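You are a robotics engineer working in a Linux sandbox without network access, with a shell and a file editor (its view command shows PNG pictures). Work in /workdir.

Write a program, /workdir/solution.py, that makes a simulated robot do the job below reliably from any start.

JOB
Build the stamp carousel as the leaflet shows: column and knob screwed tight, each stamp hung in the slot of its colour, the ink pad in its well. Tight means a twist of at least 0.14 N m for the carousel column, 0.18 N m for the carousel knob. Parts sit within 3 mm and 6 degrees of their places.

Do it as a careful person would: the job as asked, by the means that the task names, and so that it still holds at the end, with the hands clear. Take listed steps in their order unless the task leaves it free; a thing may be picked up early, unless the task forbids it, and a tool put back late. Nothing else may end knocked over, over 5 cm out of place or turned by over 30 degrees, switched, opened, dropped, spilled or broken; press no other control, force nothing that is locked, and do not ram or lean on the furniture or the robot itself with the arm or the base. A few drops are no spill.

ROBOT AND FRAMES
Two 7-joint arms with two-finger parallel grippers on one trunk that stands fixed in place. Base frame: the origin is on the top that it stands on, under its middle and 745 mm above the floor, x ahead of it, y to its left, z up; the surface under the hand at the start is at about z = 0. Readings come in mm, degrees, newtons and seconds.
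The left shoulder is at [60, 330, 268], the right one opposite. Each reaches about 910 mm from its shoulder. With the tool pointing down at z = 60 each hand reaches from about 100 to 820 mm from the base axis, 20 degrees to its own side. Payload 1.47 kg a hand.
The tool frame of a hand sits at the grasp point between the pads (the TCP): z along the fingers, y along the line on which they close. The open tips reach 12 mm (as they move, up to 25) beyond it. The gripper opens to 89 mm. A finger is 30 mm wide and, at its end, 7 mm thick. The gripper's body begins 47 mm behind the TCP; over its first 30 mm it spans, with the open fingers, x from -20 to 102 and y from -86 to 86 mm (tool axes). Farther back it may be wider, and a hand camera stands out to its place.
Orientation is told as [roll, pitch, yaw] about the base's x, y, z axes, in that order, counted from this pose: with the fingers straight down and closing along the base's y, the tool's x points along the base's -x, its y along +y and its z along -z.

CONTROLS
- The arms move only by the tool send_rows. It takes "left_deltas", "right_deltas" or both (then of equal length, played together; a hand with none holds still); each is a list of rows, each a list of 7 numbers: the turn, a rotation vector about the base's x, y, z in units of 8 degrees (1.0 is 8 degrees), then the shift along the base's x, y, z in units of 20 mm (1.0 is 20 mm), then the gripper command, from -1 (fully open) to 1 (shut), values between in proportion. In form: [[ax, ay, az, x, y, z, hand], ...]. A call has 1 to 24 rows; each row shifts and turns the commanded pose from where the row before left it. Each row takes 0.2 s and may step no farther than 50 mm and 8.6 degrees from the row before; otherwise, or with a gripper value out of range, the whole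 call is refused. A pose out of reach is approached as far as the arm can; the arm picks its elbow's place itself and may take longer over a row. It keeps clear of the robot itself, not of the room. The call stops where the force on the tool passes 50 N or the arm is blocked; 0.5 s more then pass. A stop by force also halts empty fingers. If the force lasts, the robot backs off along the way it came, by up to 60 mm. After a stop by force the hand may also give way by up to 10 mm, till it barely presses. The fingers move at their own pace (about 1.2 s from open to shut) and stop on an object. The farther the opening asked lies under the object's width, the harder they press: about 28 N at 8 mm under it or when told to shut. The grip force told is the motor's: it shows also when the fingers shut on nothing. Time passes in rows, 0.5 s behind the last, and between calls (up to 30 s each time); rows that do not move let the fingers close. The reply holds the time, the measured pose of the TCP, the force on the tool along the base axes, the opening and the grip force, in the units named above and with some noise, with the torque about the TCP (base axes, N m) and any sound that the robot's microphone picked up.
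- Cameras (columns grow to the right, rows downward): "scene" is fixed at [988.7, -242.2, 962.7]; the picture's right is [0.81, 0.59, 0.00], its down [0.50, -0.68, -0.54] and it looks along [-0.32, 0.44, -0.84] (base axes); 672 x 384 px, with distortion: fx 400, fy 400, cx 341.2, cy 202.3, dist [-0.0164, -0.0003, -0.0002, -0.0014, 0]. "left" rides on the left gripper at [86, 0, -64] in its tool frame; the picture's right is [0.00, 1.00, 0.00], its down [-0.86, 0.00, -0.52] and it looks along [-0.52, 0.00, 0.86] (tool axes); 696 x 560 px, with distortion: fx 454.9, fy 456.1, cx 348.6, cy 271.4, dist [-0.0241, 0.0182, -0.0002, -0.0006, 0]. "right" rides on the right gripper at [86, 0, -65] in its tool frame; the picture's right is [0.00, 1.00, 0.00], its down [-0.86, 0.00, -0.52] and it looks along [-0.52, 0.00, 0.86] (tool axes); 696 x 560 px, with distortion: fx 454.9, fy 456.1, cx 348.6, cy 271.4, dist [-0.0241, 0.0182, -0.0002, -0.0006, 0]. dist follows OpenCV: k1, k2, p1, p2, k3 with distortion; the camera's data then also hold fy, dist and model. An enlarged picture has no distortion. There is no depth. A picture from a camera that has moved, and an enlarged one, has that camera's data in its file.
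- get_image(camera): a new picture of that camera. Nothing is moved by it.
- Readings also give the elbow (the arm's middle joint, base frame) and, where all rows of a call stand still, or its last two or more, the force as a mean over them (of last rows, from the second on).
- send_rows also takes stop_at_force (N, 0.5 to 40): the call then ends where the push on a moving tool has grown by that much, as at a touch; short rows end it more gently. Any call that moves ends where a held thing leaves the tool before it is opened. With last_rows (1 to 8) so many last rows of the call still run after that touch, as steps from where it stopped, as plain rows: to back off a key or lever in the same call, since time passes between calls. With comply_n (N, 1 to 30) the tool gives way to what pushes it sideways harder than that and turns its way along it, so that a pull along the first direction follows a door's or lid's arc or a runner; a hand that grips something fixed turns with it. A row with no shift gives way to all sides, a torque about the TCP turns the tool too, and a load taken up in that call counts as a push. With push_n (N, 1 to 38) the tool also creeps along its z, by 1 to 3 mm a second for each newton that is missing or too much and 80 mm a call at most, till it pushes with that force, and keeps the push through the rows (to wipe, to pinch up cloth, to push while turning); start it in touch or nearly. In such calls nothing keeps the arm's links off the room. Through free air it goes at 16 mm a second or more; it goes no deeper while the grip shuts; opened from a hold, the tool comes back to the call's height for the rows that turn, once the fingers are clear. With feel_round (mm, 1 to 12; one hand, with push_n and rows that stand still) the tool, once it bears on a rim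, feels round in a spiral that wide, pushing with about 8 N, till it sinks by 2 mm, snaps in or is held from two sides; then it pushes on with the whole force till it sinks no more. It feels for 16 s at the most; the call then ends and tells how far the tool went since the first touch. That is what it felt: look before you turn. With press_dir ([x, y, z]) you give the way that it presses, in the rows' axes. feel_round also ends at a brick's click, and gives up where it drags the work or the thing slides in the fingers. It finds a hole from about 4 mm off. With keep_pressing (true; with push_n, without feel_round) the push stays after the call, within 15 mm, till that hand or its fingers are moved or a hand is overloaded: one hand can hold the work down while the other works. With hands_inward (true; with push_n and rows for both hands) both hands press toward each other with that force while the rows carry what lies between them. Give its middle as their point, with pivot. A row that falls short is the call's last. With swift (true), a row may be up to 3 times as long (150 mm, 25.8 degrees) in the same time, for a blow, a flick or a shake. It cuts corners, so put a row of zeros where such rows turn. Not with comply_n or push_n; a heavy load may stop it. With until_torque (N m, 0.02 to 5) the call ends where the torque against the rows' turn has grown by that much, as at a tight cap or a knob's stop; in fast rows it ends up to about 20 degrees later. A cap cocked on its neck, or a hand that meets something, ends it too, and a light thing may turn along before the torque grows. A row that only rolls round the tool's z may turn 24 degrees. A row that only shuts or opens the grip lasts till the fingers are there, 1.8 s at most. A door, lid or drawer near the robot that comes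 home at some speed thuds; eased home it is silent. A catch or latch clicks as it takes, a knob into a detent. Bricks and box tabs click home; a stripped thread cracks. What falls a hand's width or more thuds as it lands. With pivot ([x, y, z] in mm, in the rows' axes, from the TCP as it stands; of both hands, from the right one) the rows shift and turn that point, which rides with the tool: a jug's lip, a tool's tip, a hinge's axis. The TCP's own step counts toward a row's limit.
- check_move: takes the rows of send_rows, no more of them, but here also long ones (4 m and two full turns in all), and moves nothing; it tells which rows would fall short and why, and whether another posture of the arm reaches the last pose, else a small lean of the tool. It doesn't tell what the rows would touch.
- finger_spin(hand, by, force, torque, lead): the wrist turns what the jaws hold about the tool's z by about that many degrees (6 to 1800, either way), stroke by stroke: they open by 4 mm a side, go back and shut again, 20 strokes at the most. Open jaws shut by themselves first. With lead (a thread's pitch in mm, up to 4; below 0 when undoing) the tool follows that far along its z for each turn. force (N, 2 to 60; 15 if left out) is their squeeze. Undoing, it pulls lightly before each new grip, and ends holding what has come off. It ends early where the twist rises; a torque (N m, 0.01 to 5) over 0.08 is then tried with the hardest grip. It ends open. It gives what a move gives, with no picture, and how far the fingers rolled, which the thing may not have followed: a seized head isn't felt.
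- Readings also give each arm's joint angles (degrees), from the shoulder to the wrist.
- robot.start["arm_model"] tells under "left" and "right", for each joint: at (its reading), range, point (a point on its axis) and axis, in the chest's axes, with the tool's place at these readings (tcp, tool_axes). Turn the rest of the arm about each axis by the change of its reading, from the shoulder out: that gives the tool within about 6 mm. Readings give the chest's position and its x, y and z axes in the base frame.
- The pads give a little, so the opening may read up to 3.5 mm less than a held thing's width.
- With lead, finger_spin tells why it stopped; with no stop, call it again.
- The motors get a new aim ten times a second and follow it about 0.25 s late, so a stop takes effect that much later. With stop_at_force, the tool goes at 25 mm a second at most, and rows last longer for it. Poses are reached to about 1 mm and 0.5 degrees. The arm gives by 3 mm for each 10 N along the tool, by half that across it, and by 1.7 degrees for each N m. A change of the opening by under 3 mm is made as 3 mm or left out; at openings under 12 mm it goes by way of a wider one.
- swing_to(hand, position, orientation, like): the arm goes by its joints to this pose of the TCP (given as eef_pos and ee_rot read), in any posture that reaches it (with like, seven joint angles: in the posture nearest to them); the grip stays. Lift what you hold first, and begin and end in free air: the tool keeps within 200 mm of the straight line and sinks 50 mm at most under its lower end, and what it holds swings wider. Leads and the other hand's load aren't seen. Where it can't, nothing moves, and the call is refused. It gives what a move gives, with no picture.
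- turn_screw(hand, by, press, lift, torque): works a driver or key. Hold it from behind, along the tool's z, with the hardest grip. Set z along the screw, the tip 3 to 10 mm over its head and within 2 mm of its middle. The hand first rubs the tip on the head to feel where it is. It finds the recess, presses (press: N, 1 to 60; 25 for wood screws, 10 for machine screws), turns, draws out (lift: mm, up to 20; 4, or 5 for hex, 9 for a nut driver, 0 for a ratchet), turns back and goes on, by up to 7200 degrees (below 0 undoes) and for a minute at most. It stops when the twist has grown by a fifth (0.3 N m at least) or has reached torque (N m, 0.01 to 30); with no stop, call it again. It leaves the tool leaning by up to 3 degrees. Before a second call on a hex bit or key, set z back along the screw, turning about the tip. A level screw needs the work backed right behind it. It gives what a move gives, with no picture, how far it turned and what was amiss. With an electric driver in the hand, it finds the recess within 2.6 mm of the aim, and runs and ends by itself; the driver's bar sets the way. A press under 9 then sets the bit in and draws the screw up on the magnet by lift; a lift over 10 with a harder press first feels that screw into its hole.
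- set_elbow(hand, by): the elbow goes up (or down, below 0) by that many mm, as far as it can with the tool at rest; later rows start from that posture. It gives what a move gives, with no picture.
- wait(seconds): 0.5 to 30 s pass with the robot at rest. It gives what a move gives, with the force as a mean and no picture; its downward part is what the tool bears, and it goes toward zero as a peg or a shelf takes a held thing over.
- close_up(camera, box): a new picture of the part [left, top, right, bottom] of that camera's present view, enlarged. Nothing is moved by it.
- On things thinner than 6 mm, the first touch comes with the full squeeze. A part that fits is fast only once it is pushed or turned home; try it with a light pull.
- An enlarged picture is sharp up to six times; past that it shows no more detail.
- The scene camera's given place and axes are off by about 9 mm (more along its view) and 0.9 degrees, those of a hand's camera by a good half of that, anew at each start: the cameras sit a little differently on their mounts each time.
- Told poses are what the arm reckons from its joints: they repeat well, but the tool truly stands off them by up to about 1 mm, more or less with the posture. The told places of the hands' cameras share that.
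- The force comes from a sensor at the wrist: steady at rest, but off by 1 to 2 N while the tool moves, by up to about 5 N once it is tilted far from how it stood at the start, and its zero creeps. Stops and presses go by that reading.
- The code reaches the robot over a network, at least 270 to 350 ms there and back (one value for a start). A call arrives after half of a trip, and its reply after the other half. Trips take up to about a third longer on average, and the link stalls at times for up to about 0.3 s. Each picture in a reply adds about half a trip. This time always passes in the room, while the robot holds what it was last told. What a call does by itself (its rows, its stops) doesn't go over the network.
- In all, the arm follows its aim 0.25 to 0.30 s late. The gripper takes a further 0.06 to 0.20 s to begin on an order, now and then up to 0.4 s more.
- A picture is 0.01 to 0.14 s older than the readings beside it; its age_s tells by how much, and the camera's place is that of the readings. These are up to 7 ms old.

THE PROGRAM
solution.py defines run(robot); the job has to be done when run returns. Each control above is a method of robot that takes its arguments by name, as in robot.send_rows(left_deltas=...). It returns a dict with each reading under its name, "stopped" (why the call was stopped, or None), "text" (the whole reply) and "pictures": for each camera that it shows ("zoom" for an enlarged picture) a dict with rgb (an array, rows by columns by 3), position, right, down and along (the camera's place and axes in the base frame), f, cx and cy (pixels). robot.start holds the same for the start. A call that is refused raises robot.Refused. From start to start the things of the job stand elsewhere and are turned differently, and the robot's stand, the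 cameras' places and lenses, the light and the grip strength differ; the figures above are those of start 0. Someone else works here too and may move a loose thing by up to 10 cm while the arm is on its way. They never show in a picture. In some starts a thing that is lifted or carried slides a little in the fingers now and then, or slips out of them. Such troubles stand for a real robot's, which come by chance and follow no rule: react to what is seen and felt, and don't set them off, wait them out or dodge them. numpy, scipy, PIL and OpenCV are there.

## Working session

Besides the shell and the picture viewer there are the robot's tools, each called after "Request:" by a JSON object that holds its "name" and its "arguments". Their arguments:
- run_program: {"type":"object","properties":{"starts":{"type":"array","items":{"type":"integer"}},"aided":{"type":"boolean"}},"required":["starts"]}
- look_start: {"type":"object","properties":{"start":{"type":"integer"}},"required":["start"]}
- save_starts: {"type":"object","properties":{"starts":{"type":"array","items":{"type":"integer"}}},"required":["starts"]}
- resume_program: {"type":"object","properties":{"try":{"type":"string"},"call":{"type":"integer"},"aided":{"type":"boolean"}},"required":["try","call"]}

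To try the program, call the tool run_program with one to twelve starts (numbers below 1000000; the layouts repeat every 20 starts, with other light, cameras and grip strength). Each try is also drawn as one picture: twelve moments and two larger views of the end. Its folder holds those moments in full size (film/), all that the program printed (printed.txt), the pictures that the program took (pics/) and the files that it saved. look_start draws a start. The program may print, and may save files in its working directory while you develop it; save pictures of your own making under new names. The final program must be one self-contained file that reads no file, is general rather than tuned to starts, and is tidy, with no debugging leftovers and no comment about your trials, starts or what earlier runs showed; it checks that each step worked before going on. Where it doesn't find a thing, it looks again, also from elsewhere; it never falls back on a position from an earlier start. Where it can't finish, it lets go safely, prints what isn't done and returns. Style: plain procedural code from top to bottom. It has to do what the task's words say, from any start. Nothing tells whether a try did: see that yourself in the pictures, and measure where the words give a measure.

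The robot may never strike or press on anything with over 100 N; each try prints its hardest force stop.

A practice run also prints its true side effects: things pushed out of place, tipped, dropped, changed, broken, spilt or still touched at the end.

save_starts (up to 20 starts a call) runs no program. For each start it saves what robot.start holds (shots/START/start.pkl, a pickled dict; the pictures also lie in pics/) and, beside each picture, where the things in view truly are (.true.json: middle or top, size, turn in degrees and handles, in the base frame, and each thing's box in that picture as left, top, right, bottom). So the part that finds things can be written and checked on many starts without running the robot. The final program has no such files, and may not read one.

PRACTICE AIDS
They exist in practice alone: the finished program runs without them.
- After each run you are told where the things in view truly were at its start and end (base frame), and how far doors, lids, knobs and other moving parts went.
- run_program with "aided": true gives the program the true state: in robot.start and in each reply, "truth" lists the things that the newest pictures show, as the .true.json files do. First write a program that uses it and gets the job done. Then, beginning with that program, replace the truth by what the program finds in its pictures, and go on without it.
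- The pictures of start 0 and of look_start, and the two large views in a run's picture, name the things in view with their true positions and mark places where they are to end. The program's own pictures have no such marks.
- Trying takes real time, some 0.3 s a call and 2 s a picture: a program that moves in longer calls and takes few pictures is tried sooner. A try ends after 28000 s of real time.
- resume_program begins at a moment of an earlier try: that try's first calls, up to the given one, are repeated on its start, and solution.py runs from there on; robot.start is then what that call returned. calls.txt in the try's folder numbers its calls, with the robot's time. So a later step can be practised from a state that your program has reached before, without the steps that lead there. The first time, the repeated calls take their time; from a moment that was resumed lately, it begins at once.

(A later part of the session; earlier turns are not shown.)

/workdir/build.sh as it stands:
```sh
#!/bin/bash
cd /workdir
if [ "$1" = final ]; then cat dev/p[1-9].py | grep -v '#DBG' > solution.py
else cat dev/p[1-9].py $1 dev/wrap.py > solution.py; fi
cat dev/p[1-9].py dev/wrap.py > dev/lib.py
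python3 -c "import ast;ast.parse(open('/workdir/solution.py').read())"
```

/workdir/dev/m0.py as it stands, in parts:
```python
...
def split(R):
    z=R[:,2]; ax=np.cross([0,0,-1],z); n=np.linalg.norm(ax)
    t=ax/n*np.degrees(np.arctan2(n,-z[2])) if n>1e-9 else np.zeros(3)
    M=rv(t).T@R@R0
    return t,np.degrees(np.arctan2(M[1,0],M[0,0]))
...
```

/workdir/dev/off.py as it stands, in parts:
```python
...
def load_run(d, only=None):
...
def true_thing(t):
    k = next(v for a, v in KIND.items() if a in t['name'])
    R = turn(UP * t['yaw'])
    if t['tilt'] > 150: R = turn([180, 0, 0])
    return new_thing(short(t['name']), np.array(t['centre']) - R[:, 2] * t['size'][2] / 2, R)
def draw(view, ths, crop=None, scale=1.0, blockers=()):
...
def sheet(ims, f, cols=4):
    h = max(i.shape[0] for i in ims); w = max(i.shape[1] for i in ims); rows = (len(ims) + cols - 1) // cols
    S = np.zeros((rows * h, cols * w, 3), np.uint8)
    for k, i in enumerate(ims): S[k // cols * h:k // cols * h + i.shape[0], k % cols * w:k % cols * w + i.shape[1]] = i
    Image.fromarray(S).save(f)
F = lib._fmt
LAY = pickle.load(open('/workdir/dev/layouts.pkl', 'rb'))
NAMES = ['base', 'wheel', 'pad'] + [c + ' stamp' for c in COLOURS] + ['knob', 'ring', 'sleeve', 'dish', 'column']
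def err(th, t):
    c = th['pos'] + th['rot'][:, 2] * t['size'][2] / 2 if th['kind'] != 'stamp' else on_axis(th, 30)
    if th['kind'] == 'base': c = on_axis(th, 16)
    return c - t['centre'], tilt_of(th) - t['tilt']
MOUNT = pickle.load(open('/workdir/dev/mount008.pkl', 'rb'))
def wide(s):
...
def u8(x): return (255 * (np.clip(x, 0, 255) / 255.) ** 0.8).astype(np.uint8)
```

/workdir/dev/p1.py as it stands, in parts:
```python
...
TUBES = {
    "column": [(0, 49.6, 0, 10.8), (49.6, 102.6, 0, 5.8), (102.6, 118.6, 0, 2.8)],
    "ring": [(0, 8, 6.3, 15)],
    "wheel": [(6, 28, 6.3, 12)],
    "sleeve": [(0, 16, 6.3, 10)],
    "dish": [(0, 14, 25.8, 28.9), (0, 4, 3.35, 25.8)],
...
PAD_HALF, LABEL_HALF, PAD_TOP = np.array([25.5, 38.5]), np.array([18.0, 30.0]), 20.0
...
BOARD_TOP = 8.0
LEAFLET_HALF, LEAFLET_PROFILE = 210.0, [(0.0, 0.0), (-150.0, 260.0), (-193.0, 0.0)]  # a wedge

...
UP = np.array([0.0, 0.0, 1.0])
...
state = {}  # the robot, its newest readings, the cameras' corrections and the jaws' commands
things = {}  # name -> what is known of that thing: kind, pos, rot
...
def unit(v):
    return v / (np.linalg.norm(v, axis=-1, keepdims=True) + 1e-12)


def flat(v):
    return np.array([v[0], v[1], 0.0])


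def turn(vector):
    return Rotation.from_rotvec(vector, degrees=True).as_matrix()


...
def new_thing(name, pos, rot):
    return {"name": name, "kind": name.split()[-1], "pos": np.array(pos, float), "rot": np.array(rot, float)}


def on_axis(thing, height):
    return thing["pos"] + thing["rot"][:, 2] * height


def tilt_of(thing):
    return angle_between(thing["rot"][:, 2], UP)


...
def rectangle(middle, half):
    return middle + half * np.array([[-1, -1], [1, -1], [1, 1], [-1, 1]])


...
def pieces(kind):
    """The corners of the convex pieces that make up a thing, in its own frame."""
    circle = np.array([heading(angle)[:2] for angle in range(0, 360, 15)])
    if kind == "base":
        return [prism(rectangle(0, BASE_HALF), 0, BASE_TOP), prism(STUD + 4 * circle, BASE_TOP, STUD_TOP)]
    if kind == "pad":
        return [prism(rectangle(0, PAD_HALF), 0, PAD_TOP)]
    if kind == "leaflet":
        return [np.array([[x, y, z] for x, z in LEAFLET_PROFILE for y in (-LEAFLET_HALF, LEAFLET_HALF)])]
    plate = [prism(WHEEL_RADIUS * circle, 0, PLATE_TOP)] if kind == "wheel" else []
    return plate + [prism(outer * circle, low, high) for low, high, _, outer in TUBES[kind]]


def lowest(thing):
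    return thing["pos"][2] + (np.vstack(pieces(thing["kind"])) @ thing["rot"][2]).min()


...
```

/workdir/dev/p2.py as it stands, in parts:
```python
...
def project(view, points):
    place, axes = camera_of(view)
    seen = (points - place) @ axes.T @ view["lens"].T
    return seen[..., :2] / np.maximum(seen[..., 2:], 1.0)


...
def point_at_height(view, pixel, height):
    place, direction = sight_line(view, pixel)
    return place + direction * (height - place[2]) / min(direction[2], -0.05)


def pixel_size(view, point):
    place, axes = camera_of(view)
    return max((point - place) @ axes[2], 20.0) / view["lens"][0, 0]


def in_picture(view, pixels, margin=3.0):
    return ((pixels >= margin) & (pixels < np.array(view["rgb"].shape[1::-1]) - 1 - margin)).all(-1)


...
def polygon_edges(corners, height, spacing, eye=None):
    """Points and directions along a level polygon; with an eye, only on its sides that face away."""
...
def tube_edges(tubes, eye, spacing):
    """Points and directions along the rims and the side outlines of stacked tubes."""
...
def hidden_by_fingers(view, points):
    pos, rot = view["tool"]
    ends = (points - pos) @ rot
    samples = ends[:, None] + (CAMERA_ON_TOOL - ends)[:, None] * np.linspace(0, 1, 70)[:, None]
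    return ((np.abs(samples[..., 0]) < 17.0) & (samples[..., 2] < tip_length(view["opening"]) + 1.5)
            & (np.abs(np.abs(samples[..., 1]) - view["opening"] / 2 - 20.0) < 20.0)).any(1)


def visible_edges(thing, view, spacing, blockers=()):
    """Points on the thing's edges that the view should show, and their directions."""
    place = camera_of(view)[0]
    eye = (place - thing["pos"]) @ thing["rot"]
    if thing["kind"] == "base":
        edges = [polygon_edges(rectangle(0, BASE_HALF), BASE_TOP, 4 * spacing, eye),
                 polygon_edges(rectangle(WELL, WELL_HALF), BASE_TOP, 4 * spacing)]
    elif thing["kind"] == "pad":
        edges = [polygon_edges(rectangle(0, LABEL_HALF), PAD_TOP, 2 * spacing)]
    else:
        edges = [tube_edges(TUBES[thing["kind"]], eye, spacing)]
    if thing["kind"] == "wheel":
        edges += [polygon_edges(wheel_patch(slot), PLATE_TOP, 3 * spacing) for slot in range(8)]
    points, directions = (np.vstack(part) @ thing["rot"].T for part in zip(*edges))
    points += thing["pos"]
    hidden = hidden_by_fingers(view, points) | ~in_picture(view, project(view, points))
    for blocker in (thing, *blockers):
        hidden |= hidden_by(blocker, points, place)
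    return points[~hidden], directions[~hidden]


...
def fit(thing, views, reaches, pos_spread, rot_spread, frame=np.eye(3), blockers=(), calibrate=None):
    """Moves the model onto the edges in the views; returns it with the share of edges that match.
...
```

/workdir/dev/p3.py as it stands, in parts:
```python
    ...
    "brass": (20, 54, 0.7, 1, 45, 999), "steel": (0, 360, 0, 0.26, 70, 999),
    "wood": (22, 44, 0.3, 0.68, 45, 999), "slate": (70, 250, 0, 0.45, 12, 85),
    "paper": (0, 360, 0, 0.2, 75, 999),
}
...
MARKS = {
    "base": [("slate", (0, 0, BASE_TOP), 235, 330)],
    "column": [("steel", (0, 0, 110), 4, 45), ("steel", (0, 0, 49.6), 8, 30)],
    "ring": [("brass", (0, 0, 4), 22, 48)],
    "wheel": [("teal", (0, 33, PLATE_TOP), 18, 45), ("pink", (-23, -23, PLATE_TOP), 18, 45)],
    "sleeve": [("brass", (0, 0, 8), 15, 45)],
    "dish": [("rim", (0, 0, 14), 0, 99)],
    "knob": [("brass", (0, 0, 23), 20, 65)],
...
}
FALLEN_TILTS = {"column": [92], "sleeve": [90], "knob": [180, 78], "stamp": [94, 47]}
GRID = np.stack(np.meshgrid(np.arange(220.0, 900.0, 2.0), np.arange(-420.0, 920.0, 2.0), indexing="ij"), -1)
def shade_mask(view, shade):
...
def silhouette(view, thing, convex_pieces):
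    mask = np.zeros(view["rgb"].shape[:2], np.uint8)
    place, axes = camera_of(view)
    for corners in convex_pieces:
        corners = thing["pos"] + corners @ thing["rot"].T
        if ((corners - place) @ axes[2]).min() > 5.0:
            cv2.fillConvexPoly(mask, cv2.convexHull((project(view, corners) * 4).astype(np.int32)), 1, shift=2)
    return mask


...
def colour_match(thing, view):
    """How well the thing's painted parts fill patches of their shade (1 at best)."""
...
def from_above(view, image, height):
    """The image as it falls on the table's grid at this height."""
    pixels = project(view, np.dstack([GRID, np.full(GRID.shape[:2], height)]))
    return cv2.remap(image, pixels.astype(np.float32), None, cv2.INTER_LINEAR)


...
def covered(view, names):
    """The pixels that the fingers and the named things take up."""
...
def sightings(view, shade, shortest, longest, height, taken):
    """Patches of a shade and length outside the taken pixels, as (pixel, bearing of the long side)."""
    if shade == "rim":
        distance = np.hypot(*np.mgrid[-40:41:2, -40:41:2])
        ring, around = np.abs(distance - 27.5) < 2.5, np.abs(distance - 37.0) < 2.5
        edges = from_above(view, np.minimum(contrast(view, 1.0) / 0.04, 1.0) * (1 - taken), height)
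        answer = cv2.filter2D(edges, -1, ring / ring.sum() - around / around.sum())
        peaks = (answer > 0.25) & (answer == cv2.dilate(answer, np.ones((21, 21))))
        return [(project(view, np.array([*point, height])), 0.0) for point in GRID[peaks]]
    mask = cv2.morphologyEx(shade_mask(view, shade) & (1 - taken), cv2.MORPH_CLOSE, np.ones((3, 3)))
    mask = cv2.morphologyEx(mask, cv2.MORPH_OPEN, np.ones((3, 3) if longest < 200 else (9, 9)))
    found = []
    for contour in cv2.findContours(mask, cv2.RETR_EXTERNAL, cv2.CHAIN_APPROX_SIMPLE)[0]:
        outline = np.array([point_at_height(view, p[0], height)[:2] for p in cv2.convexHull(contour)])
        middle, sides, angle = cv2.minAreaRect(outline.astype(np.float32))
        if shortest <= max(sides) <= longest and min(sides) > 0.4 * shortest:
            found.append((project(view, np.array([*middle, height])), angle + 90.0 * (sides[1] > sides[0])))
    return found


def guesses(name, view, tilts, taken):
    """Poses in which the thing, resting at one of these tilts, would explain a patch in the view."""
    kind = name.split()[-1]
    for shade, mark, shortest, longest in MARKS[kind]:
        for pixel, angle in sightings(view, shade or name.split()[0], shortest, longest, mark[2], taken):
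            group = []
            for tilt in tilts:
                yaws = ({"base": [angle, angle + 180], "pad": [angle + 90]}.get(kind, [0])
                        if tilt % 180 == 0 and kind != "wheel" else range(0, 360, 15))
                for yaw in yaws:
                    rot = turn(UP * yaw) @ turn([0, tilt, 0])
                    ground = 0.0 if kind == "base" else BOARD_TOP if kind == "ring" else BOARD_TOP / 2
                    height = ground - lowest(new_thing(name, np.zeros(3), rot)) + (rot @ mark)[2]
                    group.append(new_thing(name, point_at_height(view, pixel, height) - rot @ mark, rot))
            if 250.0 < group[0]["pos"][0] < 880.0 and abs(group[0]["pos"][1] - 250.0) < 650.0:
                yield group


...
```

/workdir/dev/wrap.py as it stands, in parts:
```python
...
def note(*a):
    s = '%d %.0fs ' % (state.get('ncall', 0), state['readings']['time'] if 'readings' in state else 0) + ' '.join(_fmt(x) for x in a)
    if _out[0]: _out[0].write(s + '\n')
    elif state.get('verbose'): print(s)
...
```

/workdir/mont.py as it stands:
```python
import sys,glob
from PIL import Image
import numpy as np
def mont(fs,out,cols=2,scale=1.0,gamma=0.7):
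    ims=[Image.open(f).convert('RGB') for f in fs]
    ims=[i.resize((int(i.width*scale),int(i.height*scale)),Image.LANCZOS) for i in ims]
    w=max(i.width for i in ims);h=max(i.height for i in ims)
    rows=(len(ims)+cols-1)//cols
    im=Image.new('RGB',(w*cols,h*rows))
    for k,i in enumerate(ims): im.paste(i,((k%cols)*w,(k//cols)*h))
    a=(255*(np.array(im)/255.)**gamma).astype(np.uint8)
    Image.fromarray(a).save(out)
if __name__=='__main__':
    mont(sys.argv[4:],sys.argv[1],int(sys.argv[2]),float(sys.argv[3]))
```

View /workdir/v/a.png

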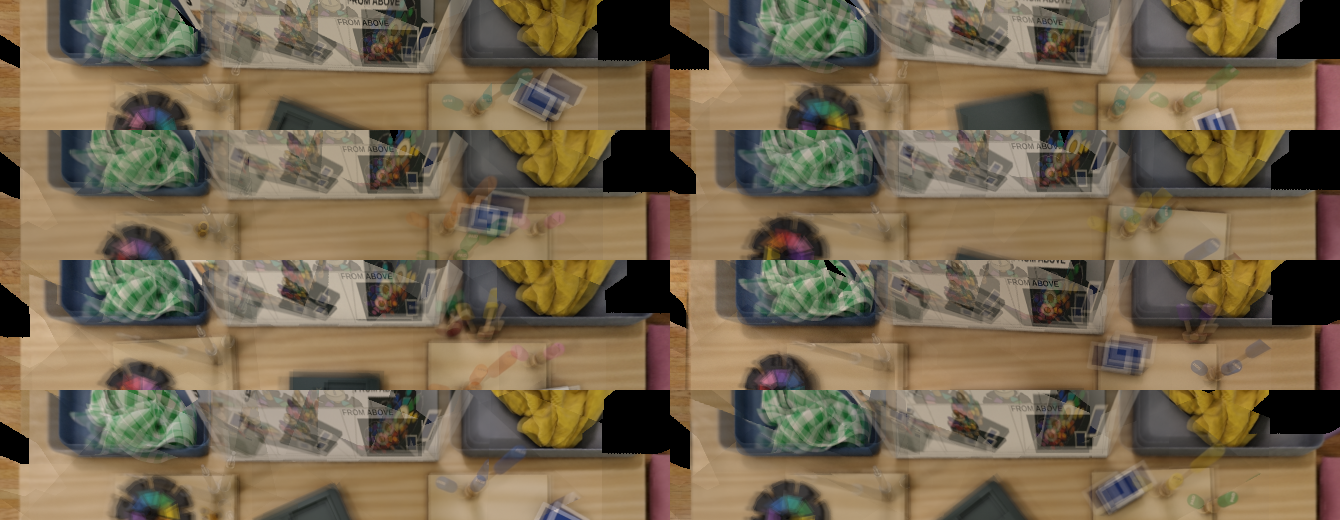

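```bash
cd /workdir && python3 - <<'E'
p=open('/workdir/dev/p3.py').read()
p=p.replace('"paper": (0, 360, 0, 0.2, 75, 999)','"paper": (0, 360, 0, 0.32, 90, 999)')
p=p.replace('"wood": (22, 44, 0.3, 0.68, 45, 999)','"wood": (22, 44, 0.33, 0.68, 45, 999)')
a=p.index('FALLEN_TILTS'); b=p.index('GRID =')
p=p[:a]+'''# How things rest, as (tilt, height of what they rest on): as laid out, and after a fall.
USUAL_RESTS = {"base": [(0, 0)], "ring": [(0, 6), (0, 17)]}
OTHER_RESTS = {"column": [(92, 4), (92, 18)], "sleeve": [(90, 4), (90, 18), (0, 18)],
               "knob": [(180, 4), (78, 4), (180, 18), (78, 18), (0, 18)],
               "stamp": [(94, 4), (47, 2), (94, 18), (0, 18), (180, 4)]}
'''+p[b:]
a=p.index('def guesses'); 
p=p[:a]+'''def guesses(name, view, rests, taken):
    """For each patch in the view, the poses at rest in which the thing would explain it."""
    kind = name.split()[-1]
    for shade, mark, shortest, longest in MARKS[kind]:
        for pixel, angle in sightings(view, shade or name.split()[0], shortest, longest, mark[2], taken):
            group = []
            for tilt, ground in rests:
                yaws = ({"base": [angle, angle + 180], "pad": [angle + 90]}.get(kind, [0])
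                        if tilt % 180 == 0 and kind != "wheel" else range(0, 360, 15))
                for yaw in yaws:
                    rot = turn(UP * yaw) @ turn([0, tilt, 0])
                    height = ground - lowest(new_thing(name, np.zeros(3), rot)) + (rot @ mark)[2]
                    group.append(new_thing(name, point_at_height(view, pixel, height) - rot @ mark, rot))
            if 250.0 < group[0]["pos"][0] < 860.0 and abs(group[0]["pos"][1] - 250.0) < 650.0:
                yield group


def middle_of(thing):
    return thing["pos"] + thing["rot"] @ np.vstack(pieces(thing["kind"])).mean(0)


def shows(view, thing):
    """Whether the thing's middle lies in the view, clear of the fingers and the leaflet."""
    middle = middle_of(thing)
    pixel = project(view, middle)
    if not in_picture(view, pixel, 15.0 / pixel_size(view, middle)) or hidden_by_fingers(view, middle[None])[0]:
        return False
    return "leaflet" not in things or not silhouette(view, things["leaflet"], pieces("leaflet"))[
        int(pixel[1]), int(pixel[0])]


def settle(thing, views, reaches=(8, 5, 3, 1.5), rise=4.0):
    """Fits a thing that rests on the table or a board; returns it with a score (1 at best)."""
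    if thing["kind"] == "base":
        thing, match = fit(thing, views, (20, 12, 6, 3, 1.5), (20, 20, 0.01), (0.01, 0.01, 6))
    else:
        lean = 6.0 if thing["kind"] in ("wheel", "dish", "pad") or 10 < tilt_of(thing) < 170 else 0.6
        thing, match = fit(thing, views, reaches, (6, 6, rise), (lean, lean, 8))
    return thing, match * (0.25 + np.mean([colour_match(thing, view) for view in views]))


def best_pose(name, views, rests):
    """The pose of this thing that the views bear out best, with its score."""
    others = [other for other in things if other not in (name, "base")]
    best = (None, 0.0)
    for view in views:
        for group in guesses(name, view, rests, covered(view, others)):
            if best[1] > 0.6 and np.linalg.norm(flat(group[0]["pos"] - best[0]["pos"])) < 15.0:
                continue
            if name == "wheel":
                group = [max(group, key=lambda guess: colour_match(guess, view))]
            rough = sorted((settle(guess, [view], (4, 2), 0.1) for guess in group), key=lambda r: -r[1])
            for thing, score in rough[:3]:
                if score > 0.2:
                    near = sorted((v for v in views if v is view or shows(v, thing)),
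                                  key=lambda v: pixel_size(v, thing["pos"]))
                    thing, score = settle(thing, near[:4])
                    score -= 0.25 / len(near[:4]) + 0.05 * max(-1.0 - lowest(thing), 0.0)
                    best = max(best, (thing, score), key=lambda result: result[1])
    return best


def find_leaflet(views):
    """Finds the leaflet by its lower edge, where its paper meets the table."""
    seen, paper = 1e-3, 0.0
    for view in views:
        free = 1 - covered(view, things)
        seen = seen + from_above(view, free.astype(np.float32), 0.0)
        paper = paper + from_above(view, (free & shade_mask(view, "paper")).astype(np.float32), 0.0)
    best = (0.3, None)
    for yaw in range(-30, 31, 2):
        ahead, across = np.einsum("ij,ikl->jkl", turn(UP * yaw)[:2, :2], np.mgrid[-130:131:2, -220:221:2])
        kernel = (np.abs(ahead) < 12.0) * (np.abs(across) < LEAFLET_HALF) * -np.sign(ahead)
        answer = cv2.filter2D(paper / seen, -1, kernel / (kernel > 0).sum(), borderType=cv2.BORDER_CONSTANT)
        if answer.max() > best[0]:
            best = (answer.max(), new_thing("leaflet", [*GRID.reshape(-1, 2)[answer.argmax()], 0.0], turn(UP * yaw)))
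    if best[1]:
        things["leaflet"], match = fit(best[1], views, (12, 6, 3, 1.5), (5, 15, 0.01), (0.01, 0.01, 2))
        note("leaflet", best, things["leaflet"], match)  #DBG
'''
open('/workdir/dev/p3.py','w').write(p)
p=open('/workdir/dev/p2.py').read()
p=p.replace('''    else:
        edges = [tube_edges(TUBES''','''    elif thing["kind"] == "leaflet":
        low_right, low_left, top_right, top_left = pieces("leaflet")[0][:4]
        edges = [(np.linspace(a, b, 40), np.tile(unit(b - a), (40, 1)))
                 for a, b in ((low_right, low_left), (low_right, top_right), (low_left, top_left))]
    else:
        edges = [tube_edges(TUBES''')
open('/workdir/dev/p2.py','w').write(p)
E
./build.sh; cat > dev/t13.py <<'E'
from off import *
ims=[]; state['verbose']=1
for s in (1,2,4,8,10,13,16,19):
    V=wide(s); W=[V[i] for i in (4,5,6,7,8,11,12,13,1,2)]
    things['base']=best_pose('base',V[4:7],[(0,0)])[0]
    find_leaflet(W)
    if s in (4,10):
      for i in (4,6,12):
        im=u8(V[i]['rgb']); c=cv2.findContours(silhouette(V[i],things['leaflet'],pieces('leaflet')),0,1)[0]; cv2.drawContours(im,c,-1,(0,255,255),1); ims.append(cv2.resize(im,None,fx=.7,fy=.7,interpolation=cv2.INTER_AREA))
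sheet(ims,'/workdir/v/a.png',3)
E
cd dev && python3 t13.py
```

```text
0 0s leaflet [0.81 <leaflet [360.0 236.0 0.0] t0.0>0 y-2.0>] <leaflet [360.0 236.4 -0.0] t0.0>172 y-1.8> 0.61
0 0s leaflet [0.81 <leaflet [352.0 244.0 0.0] t0.0>0 y-4.0>] <leaflet [352.9 243.9 0.0] t0.0>180 y-4.5> 0.62
0 0s leaflet [0.91 <leaflet [356.0 242.0 0.0] t0.0>0 y0.0>] <leaflet [357.1 247.4 -0.0] t0.0>93 y0.1> 0.56
0 0s leaflet [0.85 <leaflet [354.0 240.0 0.0] t0.0>0 y0.0>] <leaflet [354.1 241.9 0.0] t0.0>-88 y-0.0> 0.56
0 0s leaflet [0.87 <leaflet [352.0 242.0 0.0] t0.0>0 y0.0>] <leaflet [352.1 244.8 0.0] t0.0>-82 y-0.0> 0.57
0 0s leaflet [0.76 <leaflet [358.0 236.0 0.0] t0.0>0 y-2.0>] <leaflet [358.3 236.3 0.0] t0.0>-160 y-2.7> 0.58
0 0s leaflet [0.89 <leaflet [362.0 244.0 0.0] t0.0>0 y0.0>] <leaflet [362.3 245.3 0.0] t0.0>107 y-0.2> 0.55
0 0s leaflet [0.93 <leaflet [354.0 244.0 0.0] t0.0>0 y0.0>] <leaflet [355.0 243.4 -0.0] t0.0>-118 y0.0> 0.56
```

View /workdir/v/a.png

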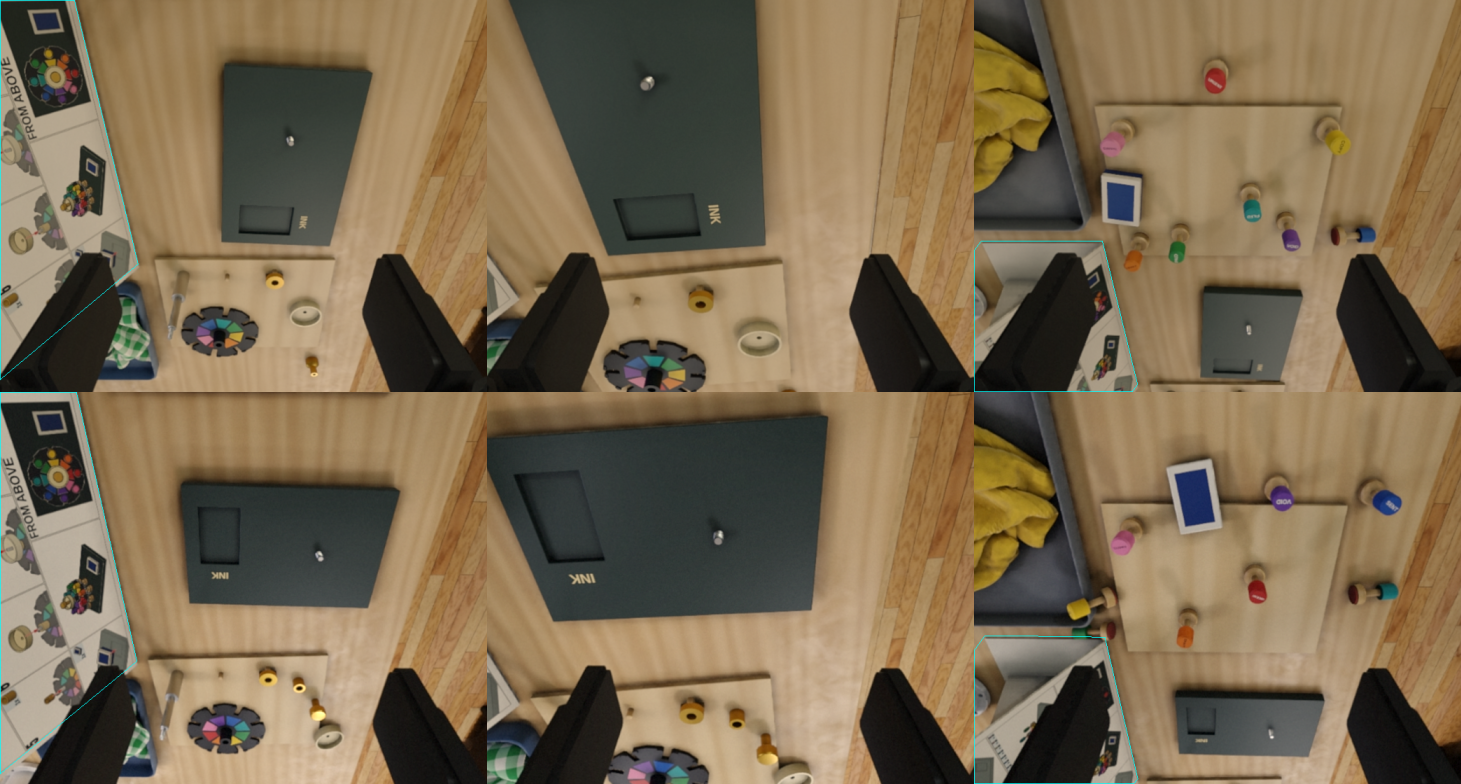

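```bash
cd /workdir && python3 - <<'E'
p=open('/workdir/dev/p3.py').read()
p=p.replace('''        if ((corners - place) @ axes[2]).min() > 5.0:
            cv2.fillConvexPoly''','''        corners = corners[(corners - place) @ axes[2] > 15.0]
        if len(corners):
            cv2.fillConvexPoly''')
open('/workdir/dev/p3.py','w').write(p)
p=open('/workdir/dev/p1.py').read()
p=p.replace('''        return [np.array([[x, y, z] for x, z in LEAFLET_PROFILE for y in (-LEAFLET_HALF, LEAFLET_HALF)])]
''','''        profile = np.vstack([np.linspace(corner, LEAFLET_TOP, 30) for corner in ((0, 0), (-LEAFLET_DEPTH, 0))])
        return [np.array([[x, y, z] for x, z in profile for y in np.linspace(-LEAFLET_HALF, LEAFLET_HALF, 36)])]
''')
p=p.replace('LEAFLET_HALF, LEAFLET_PROFILE = 210.0, [(0.0, 0.0), (-150.0, 260.0), (-193.0, 0.0)]  # a wedge','LEAFLET_HALF, LEAFLET_DEPTH, LEAFLET_TOP = 210.0, 193.0, (-150.0, 260.0)  # it stands as a wedge')
open('/workdir/dev/p1.py','w').write(p)
p=open('/workdir/dev/p2.py').read()
a=p.index('        low_right, low_left'); b=p.index('    else:\n        edges = [tube')
p=p[:a]+'''        corner, slope = np.array([0.0, LEAFLET_HALF, 0.0]), np.insert(LEAFLET_TOP, 1, 0.0)
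        edges = [(np.linspace(start, start + side, 40), np.tile(unit(side), (40, 1)))
                 for start, side in ((-corner, 2 * corner), (-corner, slope), (corner, slope))]
'''+p[b:]
open('/workdir/dev/p2.py','w').write(p)
E
./build.sh; cat > dev/t12.py <<'E'
from off import *
import time
for s in map(int,sys.argv[1:]):
    V=wide(s)
    W=[V[i] for i in (5,7,11,12,13,1,2)]
    things['base']=best_pose('base',V[4:7],[(0,0)])[0]
    find_leaflet([V[i] for i in (4,5,6,7,8,11,12,13,1,2)])
    out=[]; t0=time.time(); todo=[]
    def show(n,b,sc,tag):
        t=LAY[s][n.split()[0]]; e=err(b,t) if b else ([99,99,99],0)
        bad=np.abs(e[0]).max()>2.2 or abs(e[1])>3
        out.append('%s%s %.2f%s'%(n[:4],tag,sc,(' !!'+F(e)+'t%d'%t['tilt']) if bad else ''))
    for n in NAMES[1:]:
        th,sc=best_pose(n,W,USUAL_RESTS.get(n,[(0,4)]))
        if sc>0.42: things[n]=th; show(n,th,sc,'')
        else: todo.append((n,th,sc))
    t1=time.time()
    for n,th,sc in todo:
        k=n.split()[-1]; b,s2=best_pose(n,W,OTHER_RESTS.get(k,[(0,18)])[:2])
        if s2>sc: th=b
        show(n,th,s2,'*(%.2f)'%sc)
        if th and max(sc,s2)>.3: things[n]=th
    print(s,'%.0f+%.0fs'%(t1-t0,time.time()-t1),' | '.join(out),flush=True)
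E
cd dev && (python3 t12.py 1 2 4 8 > /tmp/o1 2>&1 & python3 t12.py 10 13 16 19 > /tmp/o2 2>&1; wait; cat /tmp/o1 /tmp/o2)
```

```text
1 11+8s whee 0.85 | pad 1.01 | yell 0.90 | gree 0.57 | teal 0.62 | purp 0.67 | red  0.72 | oran 0.86 | knob 0.69 | ring 0.56 | slee 0.81 | colu 0.56 | blue*(0.04) 0.66 | pink*(0.00) 0.62 | dish*(0.21) 0.20 !![[-3.4 6.7 -3.5] 11.10]t0
2 11+16s whee 0.97 | pad 0.71 | teal 0.49 | blue 0.49 | pink 0.70 | red  0.62 | oran 0.65 | knob 0.82 | ring 0.76 | slee 0.61 | colu 0.59 | yell*(0.07) 0.62 | gree*(0.37) 0.14 | purp*(0.01) 0.59 | dish*(0.20) 0.24 !![[-429.9 887.2 11.9] -7.27]t12
4 9+9s whee 0.93 | pad 0.94 !![[0.4 0.7 0.6] 3.62]t0 | yell 0.69 | gree 0.58 | teal 0.52 | purp 0.56 | pink 0.63 | red  0.61 | oran 0.76 | ring 0.69 | slee 0.72 | colu 0.62 | blue*(0.00) 0.58 | knob*(0.24) 0.70 | dish*(0.15) 0.24 !![[-5.1 12.2 5.2] 12.39]t0
8 9+7s whee 0.85 | pad 0.56 | yell 0.76 | gree 0.53 | teal 0.60 | blue 0.53 | red  0.65 | oran 0.75 | knob 0.80 | ring 0.62 | slee 0.58 | colu 0.61 | purp*(0.00) 0.65 | pink*(0.13) 0.68 | dish*(0.23) 0.19 !![[-4.0 8.5 -3.8] 9.73]t0
10 10+16s whee 0.92 | pad 0.69 !![[-3.1 8.5 -4.3] -6.62]t9 | blue 0.47 | purp 0.53 | pink 0.71 | red  0.55 | oran 0.75 | knob 0.54 | ring 0.58 | slee 0.45 | colu 0.54 | yell*(0.15) 0.69 !![[-0.9 -0.7 2.4] -1.36]t47 | gree*(0.09) 0.45 !![[-0.2 -0.4 2.3] -0.98]t94 | teal*(0.00) 0.60 | dish*(0.20) 0.17 !![[131.6 -93.1 -0.9] -0.25]t10
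13 10+10s whee 0.92 | pad 0.98 | yell 0.86 | gree 0.57 | teal 0.61 | blue 0.64 | red  0.72 | oran 0.84 | ring 0.73 | slee 0.69 | colu 0.53 !![[-2.2 -1.0 -4.6] 0.36]t0 | purp*(0.12) 0.64 | pink*(0.00) 0.63 | knob*(0.23) 0.75 | dish*(0.23) 0.25 !![[175.3 602.1 10.4] 12.79]t0
16 11+20s whee 0.73 | pad 0.93 !![[1.8 1.2 0.5] 3.12]t7 | yell 0.71 | teal 0.53 | blue 0.45 | purp 0.57 | red  0.52 | knob 0.76 !![[3.6 -1.9 -2.5] 0.20]t0 | ring 0.61 | slee 0.58 | colu 0.44 | gree*(0.00) 0.61 !![[2.3 1.5 0.2] -0.54]t94 | pink*(0.00) 0.64 | oran*(0.00) 0.09 !![[64.8 235.1 6.6] -2.68]t94 | dish*(0.20) 0.16 !![[208.7 -15.7 -1.2] -5.97]t10
19 9+13s whee 0.90 | pad 0.93 !![[0.4 1.5 0.9] 4.09]t0 | yell 0.59 | teal 0.53 | blue 0.45 | pink 0.66 | red  0.46 | oran 0.64 | knob 0.89 | ring 0.59 | slee 0.64 | colu 0.50 | gree*(0.40) 0.11 | purp*(0.38) 0.05 | dish*(0.14) 0.13 !![[-234.5 168.1 -2.1] 6.34]t0
```

```bash
cd /workdir && cat > dev/t13.py <<'E'
from off import *
ims=[]
for s in (1,2,16,19):
    V=wide(s); W=[V[i] for i in (5,7,11,12,13,1,2)]
    for n in ('dish','green stamp','blue stamp','pad','column'):
        t=LAY[s][n.split()[0]]
        th=true_thing(t); th['pos'][2]+=0
        near=sorted((v for v in W if shows(v,th)),key=lambda v:pixel_size(v,th['pos']))[:4]
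        f,m=fit(th,near,(3,2,1.5),(2,2,1),(6,6,3))
        print(s,n,t['tilt'],F(err(f,t)),'%.2f'%m,[('%.2f/%.2f'%(fit(f,[v],(1,),.01,.01)[1],colour_match(f,v))) for v in near])
        if n in('dish','green stamp'):
            for v in near[:3]: ims.append(draw(v,[f],(middle_of(f),42,220)))
sheet(ims,'/workdir/v/a.png',6)
E
cd dev && python3 t13.py
```

```text
1 dish 0 [[0.8 -0.9 -0.5] 0.99] 0.81 ['0.80/0.75', '0.82/0.75']
1 green stamp 0 [[0.3 0.3 -0.4] 0.27] 0.75 ['0.64/0.71', '0.86/0.69']
1 blue stamp 94 [[0.2 -1.1 -0.5] -91.55] 0.36 ['0.14/0.02', '0.49/0.44']
1 pad 0 [[0.3 0.5 0.4] 1.78] 1.00 ['1.00/0.88', '1.00/0.89']
1 column 0 [[0.1 0.1 0.1] 0.11] 0.63 ['0.66/0.75', '0.63/0.75', '0.63/0.75']
2 dish 12 [[0.0 -0.4 -0.3] -5.46] 0.54 ['0.52/0.75', '0.56/0.75']
2 green stamp 0 [[0.2 -0.3 -0.1] 0.48] 0.61 ['0.66/0.63', '0.55/0.60']
2 blue stamp 0 [[0.2 -0.1 -0.2] 0.16] 0.61 ['0.65/0.71', '0.60/0.70', '0.75/0.63', '0.48/0.58']
2 pad 0 [[0.1 -0.3 0.2] 2.57] 0.75 ['0.68/0.84', '0.82/0.84']
2 column 0 [[0.4 0.1 -0.3] 0.05] 0.66 ['0.68/0.75', '0.78/0.75', '0.56/0.75']
16 dish 10 [[-0.1 -0.2 -0.2] -5.59] 0.48 ['0.50/0.75', '0.46/0.75']
16 green stamp 94 [[0.9 -0.1 -0.3] -92.49] 0.27 ['0.33/0.24', '0.19/0.18', '0.30/0.03']
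16 blue stamp 0 [[1.1 0.5 -0.9] 0.44] 0.51 ['0.61/0.69', '0.47/0.82', '0.56/0.65']
16 pad 7 [[1.5 1.2 0.1] 1.97] 0.91 ['1.00/0.88', '0.85/0.84']
16 column 0 [[0.7 -0.3 -0.0] 0.07] 0.56 ['0.66/0.75', '0.69/0.75', '0.31/0.75']
19 dish 0 [[0.9 -0.1 -1.5] 0.49] 0.72 ['0.83/0.75', '0.60/0.75']
19 green stamp 0 [[-0.1 1.0 -0.1] 0.76] 0.61 ['0.49/0.61', '0.71/0.61']
19 blue stamp 0 [[0.0 0.9 -0.4] 0.31] 0.64 ['0.65/0.63', '0.65/0.61']
19 pad 0 [[0.3 1.5 0.7] 3.91] 0.92 ['0.94/0.88', '0.96/0.87', '0.85/0.79']
19 column 0 [[0.2 0.5 -0.1] 0.48] 0.74 ['0.74/0.75']
```

View /workdir/v/a.png

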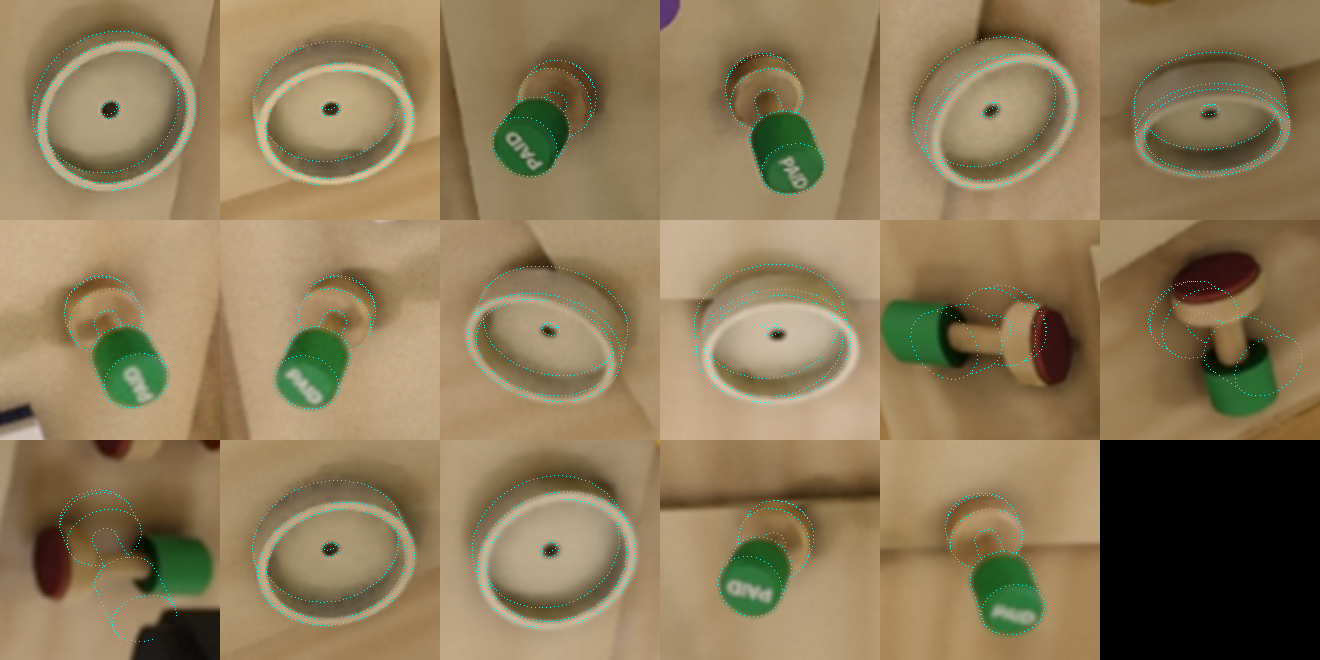

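```bash
cd /workdir && cat > dev/t13.py <<'E'
from off import *
ims=[]
V=wide(16)
th=true_thing(LAY[16]['orange']); p=np.array([760,530,12.])
for i in (4,5,6,7,11,12):
    v=V[i]
    if not in_picture(v,project(v,p)): continue
    ims.append(draw(v,[],(p,70,220))); m=shade_mask(v,'orange'); q=project(v,p).astype(int); print(i,v['hsv'][q[1],q[0]+4])
    ims.append(draw(dict(v,rgb=np.dstack([m*255.]*3)),[],(p,70,220)))
ims=ims[:6]
for s in (1,19):
    L,V,T=load_run('/workdir/runs/008_start%d'%s); state['mount']=MOUNT[s]
    th=true_thing(LAY[s]['pad'])
    Z=[v for v in V if v['zoom'] and np.abs(project(v,on_axis(th,20))-np.array(v['rgb'].shape[1::-1])/2).max()<100]
    for v in Z[:2]:
        f,m=fit(th,[v],(3,2,1,.5),2,3); im=draw(v,[f],(middle_of(f),50,440))
        c=project(v,middle_of(f)); r=50/pixel_size(v,middle_of(f))
        for z in (20,0):
          for q in (project(v,f['pos']+polygon_edges(rectangle(0,PAD_HALF),z,2)[0]@f['rot'].T)-c+r)*220/r:
            if 0<q[0]<439 and 0<q[1]<439: im[int(q[1]),int(q[0])]=(255,0,0)
        ims.append(im)
sheet(ims[:6],'/workdir/v/a.png',6); sheet(ims[6:9],'/workdir/v/b.png',3)
E
cd dev && python3 t13.py && cd .. && python3 mont.py v/c.png 1 1 v/a.png v/b.png
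```

```text
11 [ 28.8425       0.57672703 107.74299   ]
12 [19.045294    0.93124855 80.4036    ]
```

View /workdir/v/c.png

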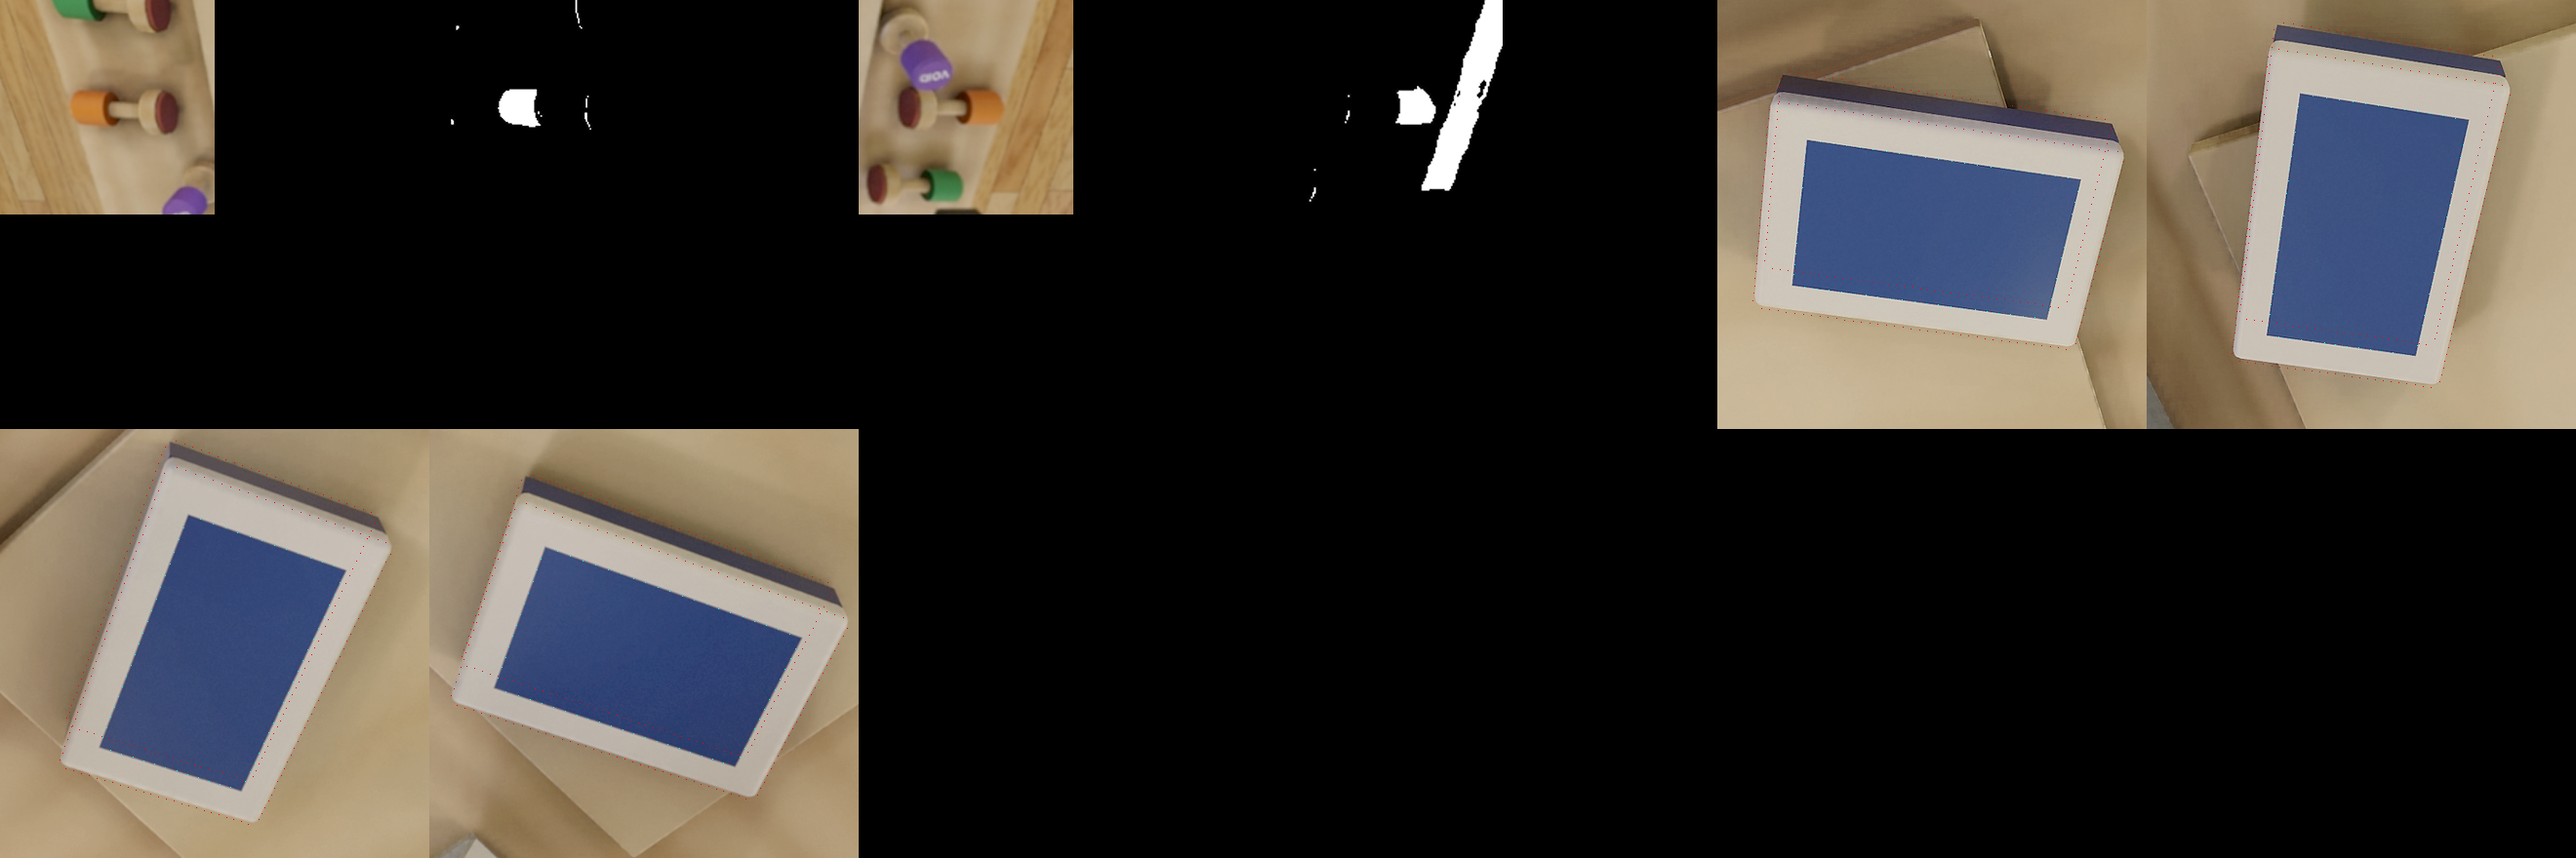

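```bash
cd /workdir && python3 - <<'E'
p=open('/workdir/dev/p3.py').read()
p=p.replace('"dish": [("rim", (0, 0, 14), 0, 99)]','"dish": [("hole", (0, 0, 4), 3, 11)]')
p=p.replace('''    "paper":''','''    "hole": (0, 360, 0, 1, 0, 85), "paper":''')
a=p.index('    if shade == "rim":'); b=p.index('    mask = cv2.morphologyEx(shade_mask')
p=p[:a]+p[b:]
p=p.replace('USUAL_RESTS = {"base": [(0, 0)], "ring": [(0, 6), (0, 17)]}','USUAL_RESTS = {"base": [(0, 0)], "ring": [(0, 6), (0, 17)], "dish": [(0, 0), (0, 8)]}')
p=p.replace('OTHER_RESTS = {','OTHER_RESTS = {"dish": [(11, 0), (0, 18), (180, 4)],\n               ')
open('/workdir/dev/p3.py','w').write(p)
p=open('/workdir/dev/p2.py').read()
p=p.replace('''        edges = [polygon_edges(rectangle(0, LABEL_HALF), PAD_TOP, 2 * spacing)]''','''        edges = [polygon_edges(rectangle(0, LABEL_HALF), PAD_TOP, 2 * spacing),
                 polygon_edges(rectangle(0, PAD_HALF), PAD_TOP - 1.0, 2 * spacing, eye),
                 polygon_edges(rectangle(0, PAD_HALF - 1.0)[::-1], 0.0, 2 * spacing, eye)]''')
open('/workdir/dev/p2.py','w').write(p)
E
./build.sh; cat > dev/t13.py <<'E'
from off import *
V=wide(16); v=V[11]
for g in guesses('orange stamp',v,[(94,4)],covered(v,[])):
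    r=sorted((settle(x,[v],(4,2),.1) for x in g),key=lambda r:-r[1]); print(F(r[0]),F(r[1]))
for s in (1,2,4,10,16,19):
    L,V,T=load_run('/workdir/runs/008_start%d'%s); state['mount']=MOUNT[s]
    t=LAY[s]['pad']; th=true_thing(t)
    Z=[v for v in V if v['zoom'] and np.abs(project(v,on_axis(th,20))-np.array(v['rgb'].shape[1::-1])/2).max()<100]
    for v in Z[:2]:
        f,m=fit(th,[v],(6,3,2,1,.5),4,6); print(s,t['tilt'],F(err(f,t)),F(m),end='  ')
    print()
E
cd dev && python3 t13.py
```

```text
[<orange stamp [884.4 801.9 19.1] t93.9>-92 y89.3> 0.18] [<orange stamp [934.1 762.0 19.1] t94.1>-167 y14.0> 0.13]
[<orange stamp [813.8 791.7 19.1] t93.6>-91 y89.5> 0.25] [<orange stamp [801.9 791.0 19.1] t94.6>-77 y103.7> 0.19]
[<orange stamp [814.4 755.3 19.1] t95.0>-92 y89.0> 0.17] [<orange stamp [812.5 656.1 19.1] t92.4>91 y-90.0> 0.12]
[<orange stamp [719.0 526.8 19.1] t92.5>3 y-179.5> 0.26] [<orange stamp [720.0 536.5 19.1] t91.0>-10 y160.9> 0.25]
1 0 [[0.2 1.2 0.6] 0.50] 1.00  1 0 [[0.8 0.9 1.1] 0.74] 1.00  
2 0 [[4.5 -1.9 -6.5] 5.54] 0.81  2 0 [[-0.9 -2.5 -2.8] 2.20] 0.81  
4 0 [[-0.1 0.9 1.5] 1.32] 0.99  4 0 [[0.7 0.5 1.3] 1.20] 1.00  
10 9 [[-1.2 0.0 1.5] -0.34] 0.96  10 9 [[-1.4 -2.1 -0.7] 1.37] 1.00  
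16 7 [[0.5 1.7 2.7] 1.13] 0.99  16 7 [[0.8 1.4 2.0] -0.28] 1.00  
19 0 [[0.8 0.6 0.2] 0.16] 1.00  19 0 [[0.6 1.0 1.8] 1.56] 1.00  
```

```bash
cd /workdir && cat > dev/t13.py <<'E'
from off import *
V=wide(16); v=V[11]; ims=[]
g=list(guesses('orange stamp',v,[(94,4)],covered(v,[])))[-1]
r=sorted((settle(x,[v],(4,2),.1) for x in g),key=lambda r:-r[1])
ims.append(draw(v,[g[0]],(middle_of(r[0][0]),45,300)))
ims.append(draw(v,[r[0][0]],(middle_of(r[0][0]),45,300))); print(colour_match(r[0][0],v))
s=2
L,V,T=load_run('/workdir/runs/008_start%d'%s); state['mount']=MOUNT[s]
t=LAY[s]['pad']; th=true_thing(t)
Z=[v for v in V if v['zoom'] and np.abs(project(v,on_axis(th,20))-np.array(v['rgb'].shape[1::-1])/2).max()<100]
for v in Z[:2]:
    f,m=fit(th,[v],(6,3,2,1,.5),4,6); ims.append(draw(v,[f],(middle_of(f),50,300)))
sheet(ims,'/workdir/v/a.png',4)
E
cd dev && python3 t13.py
```

```text
0.6629001883239172
```

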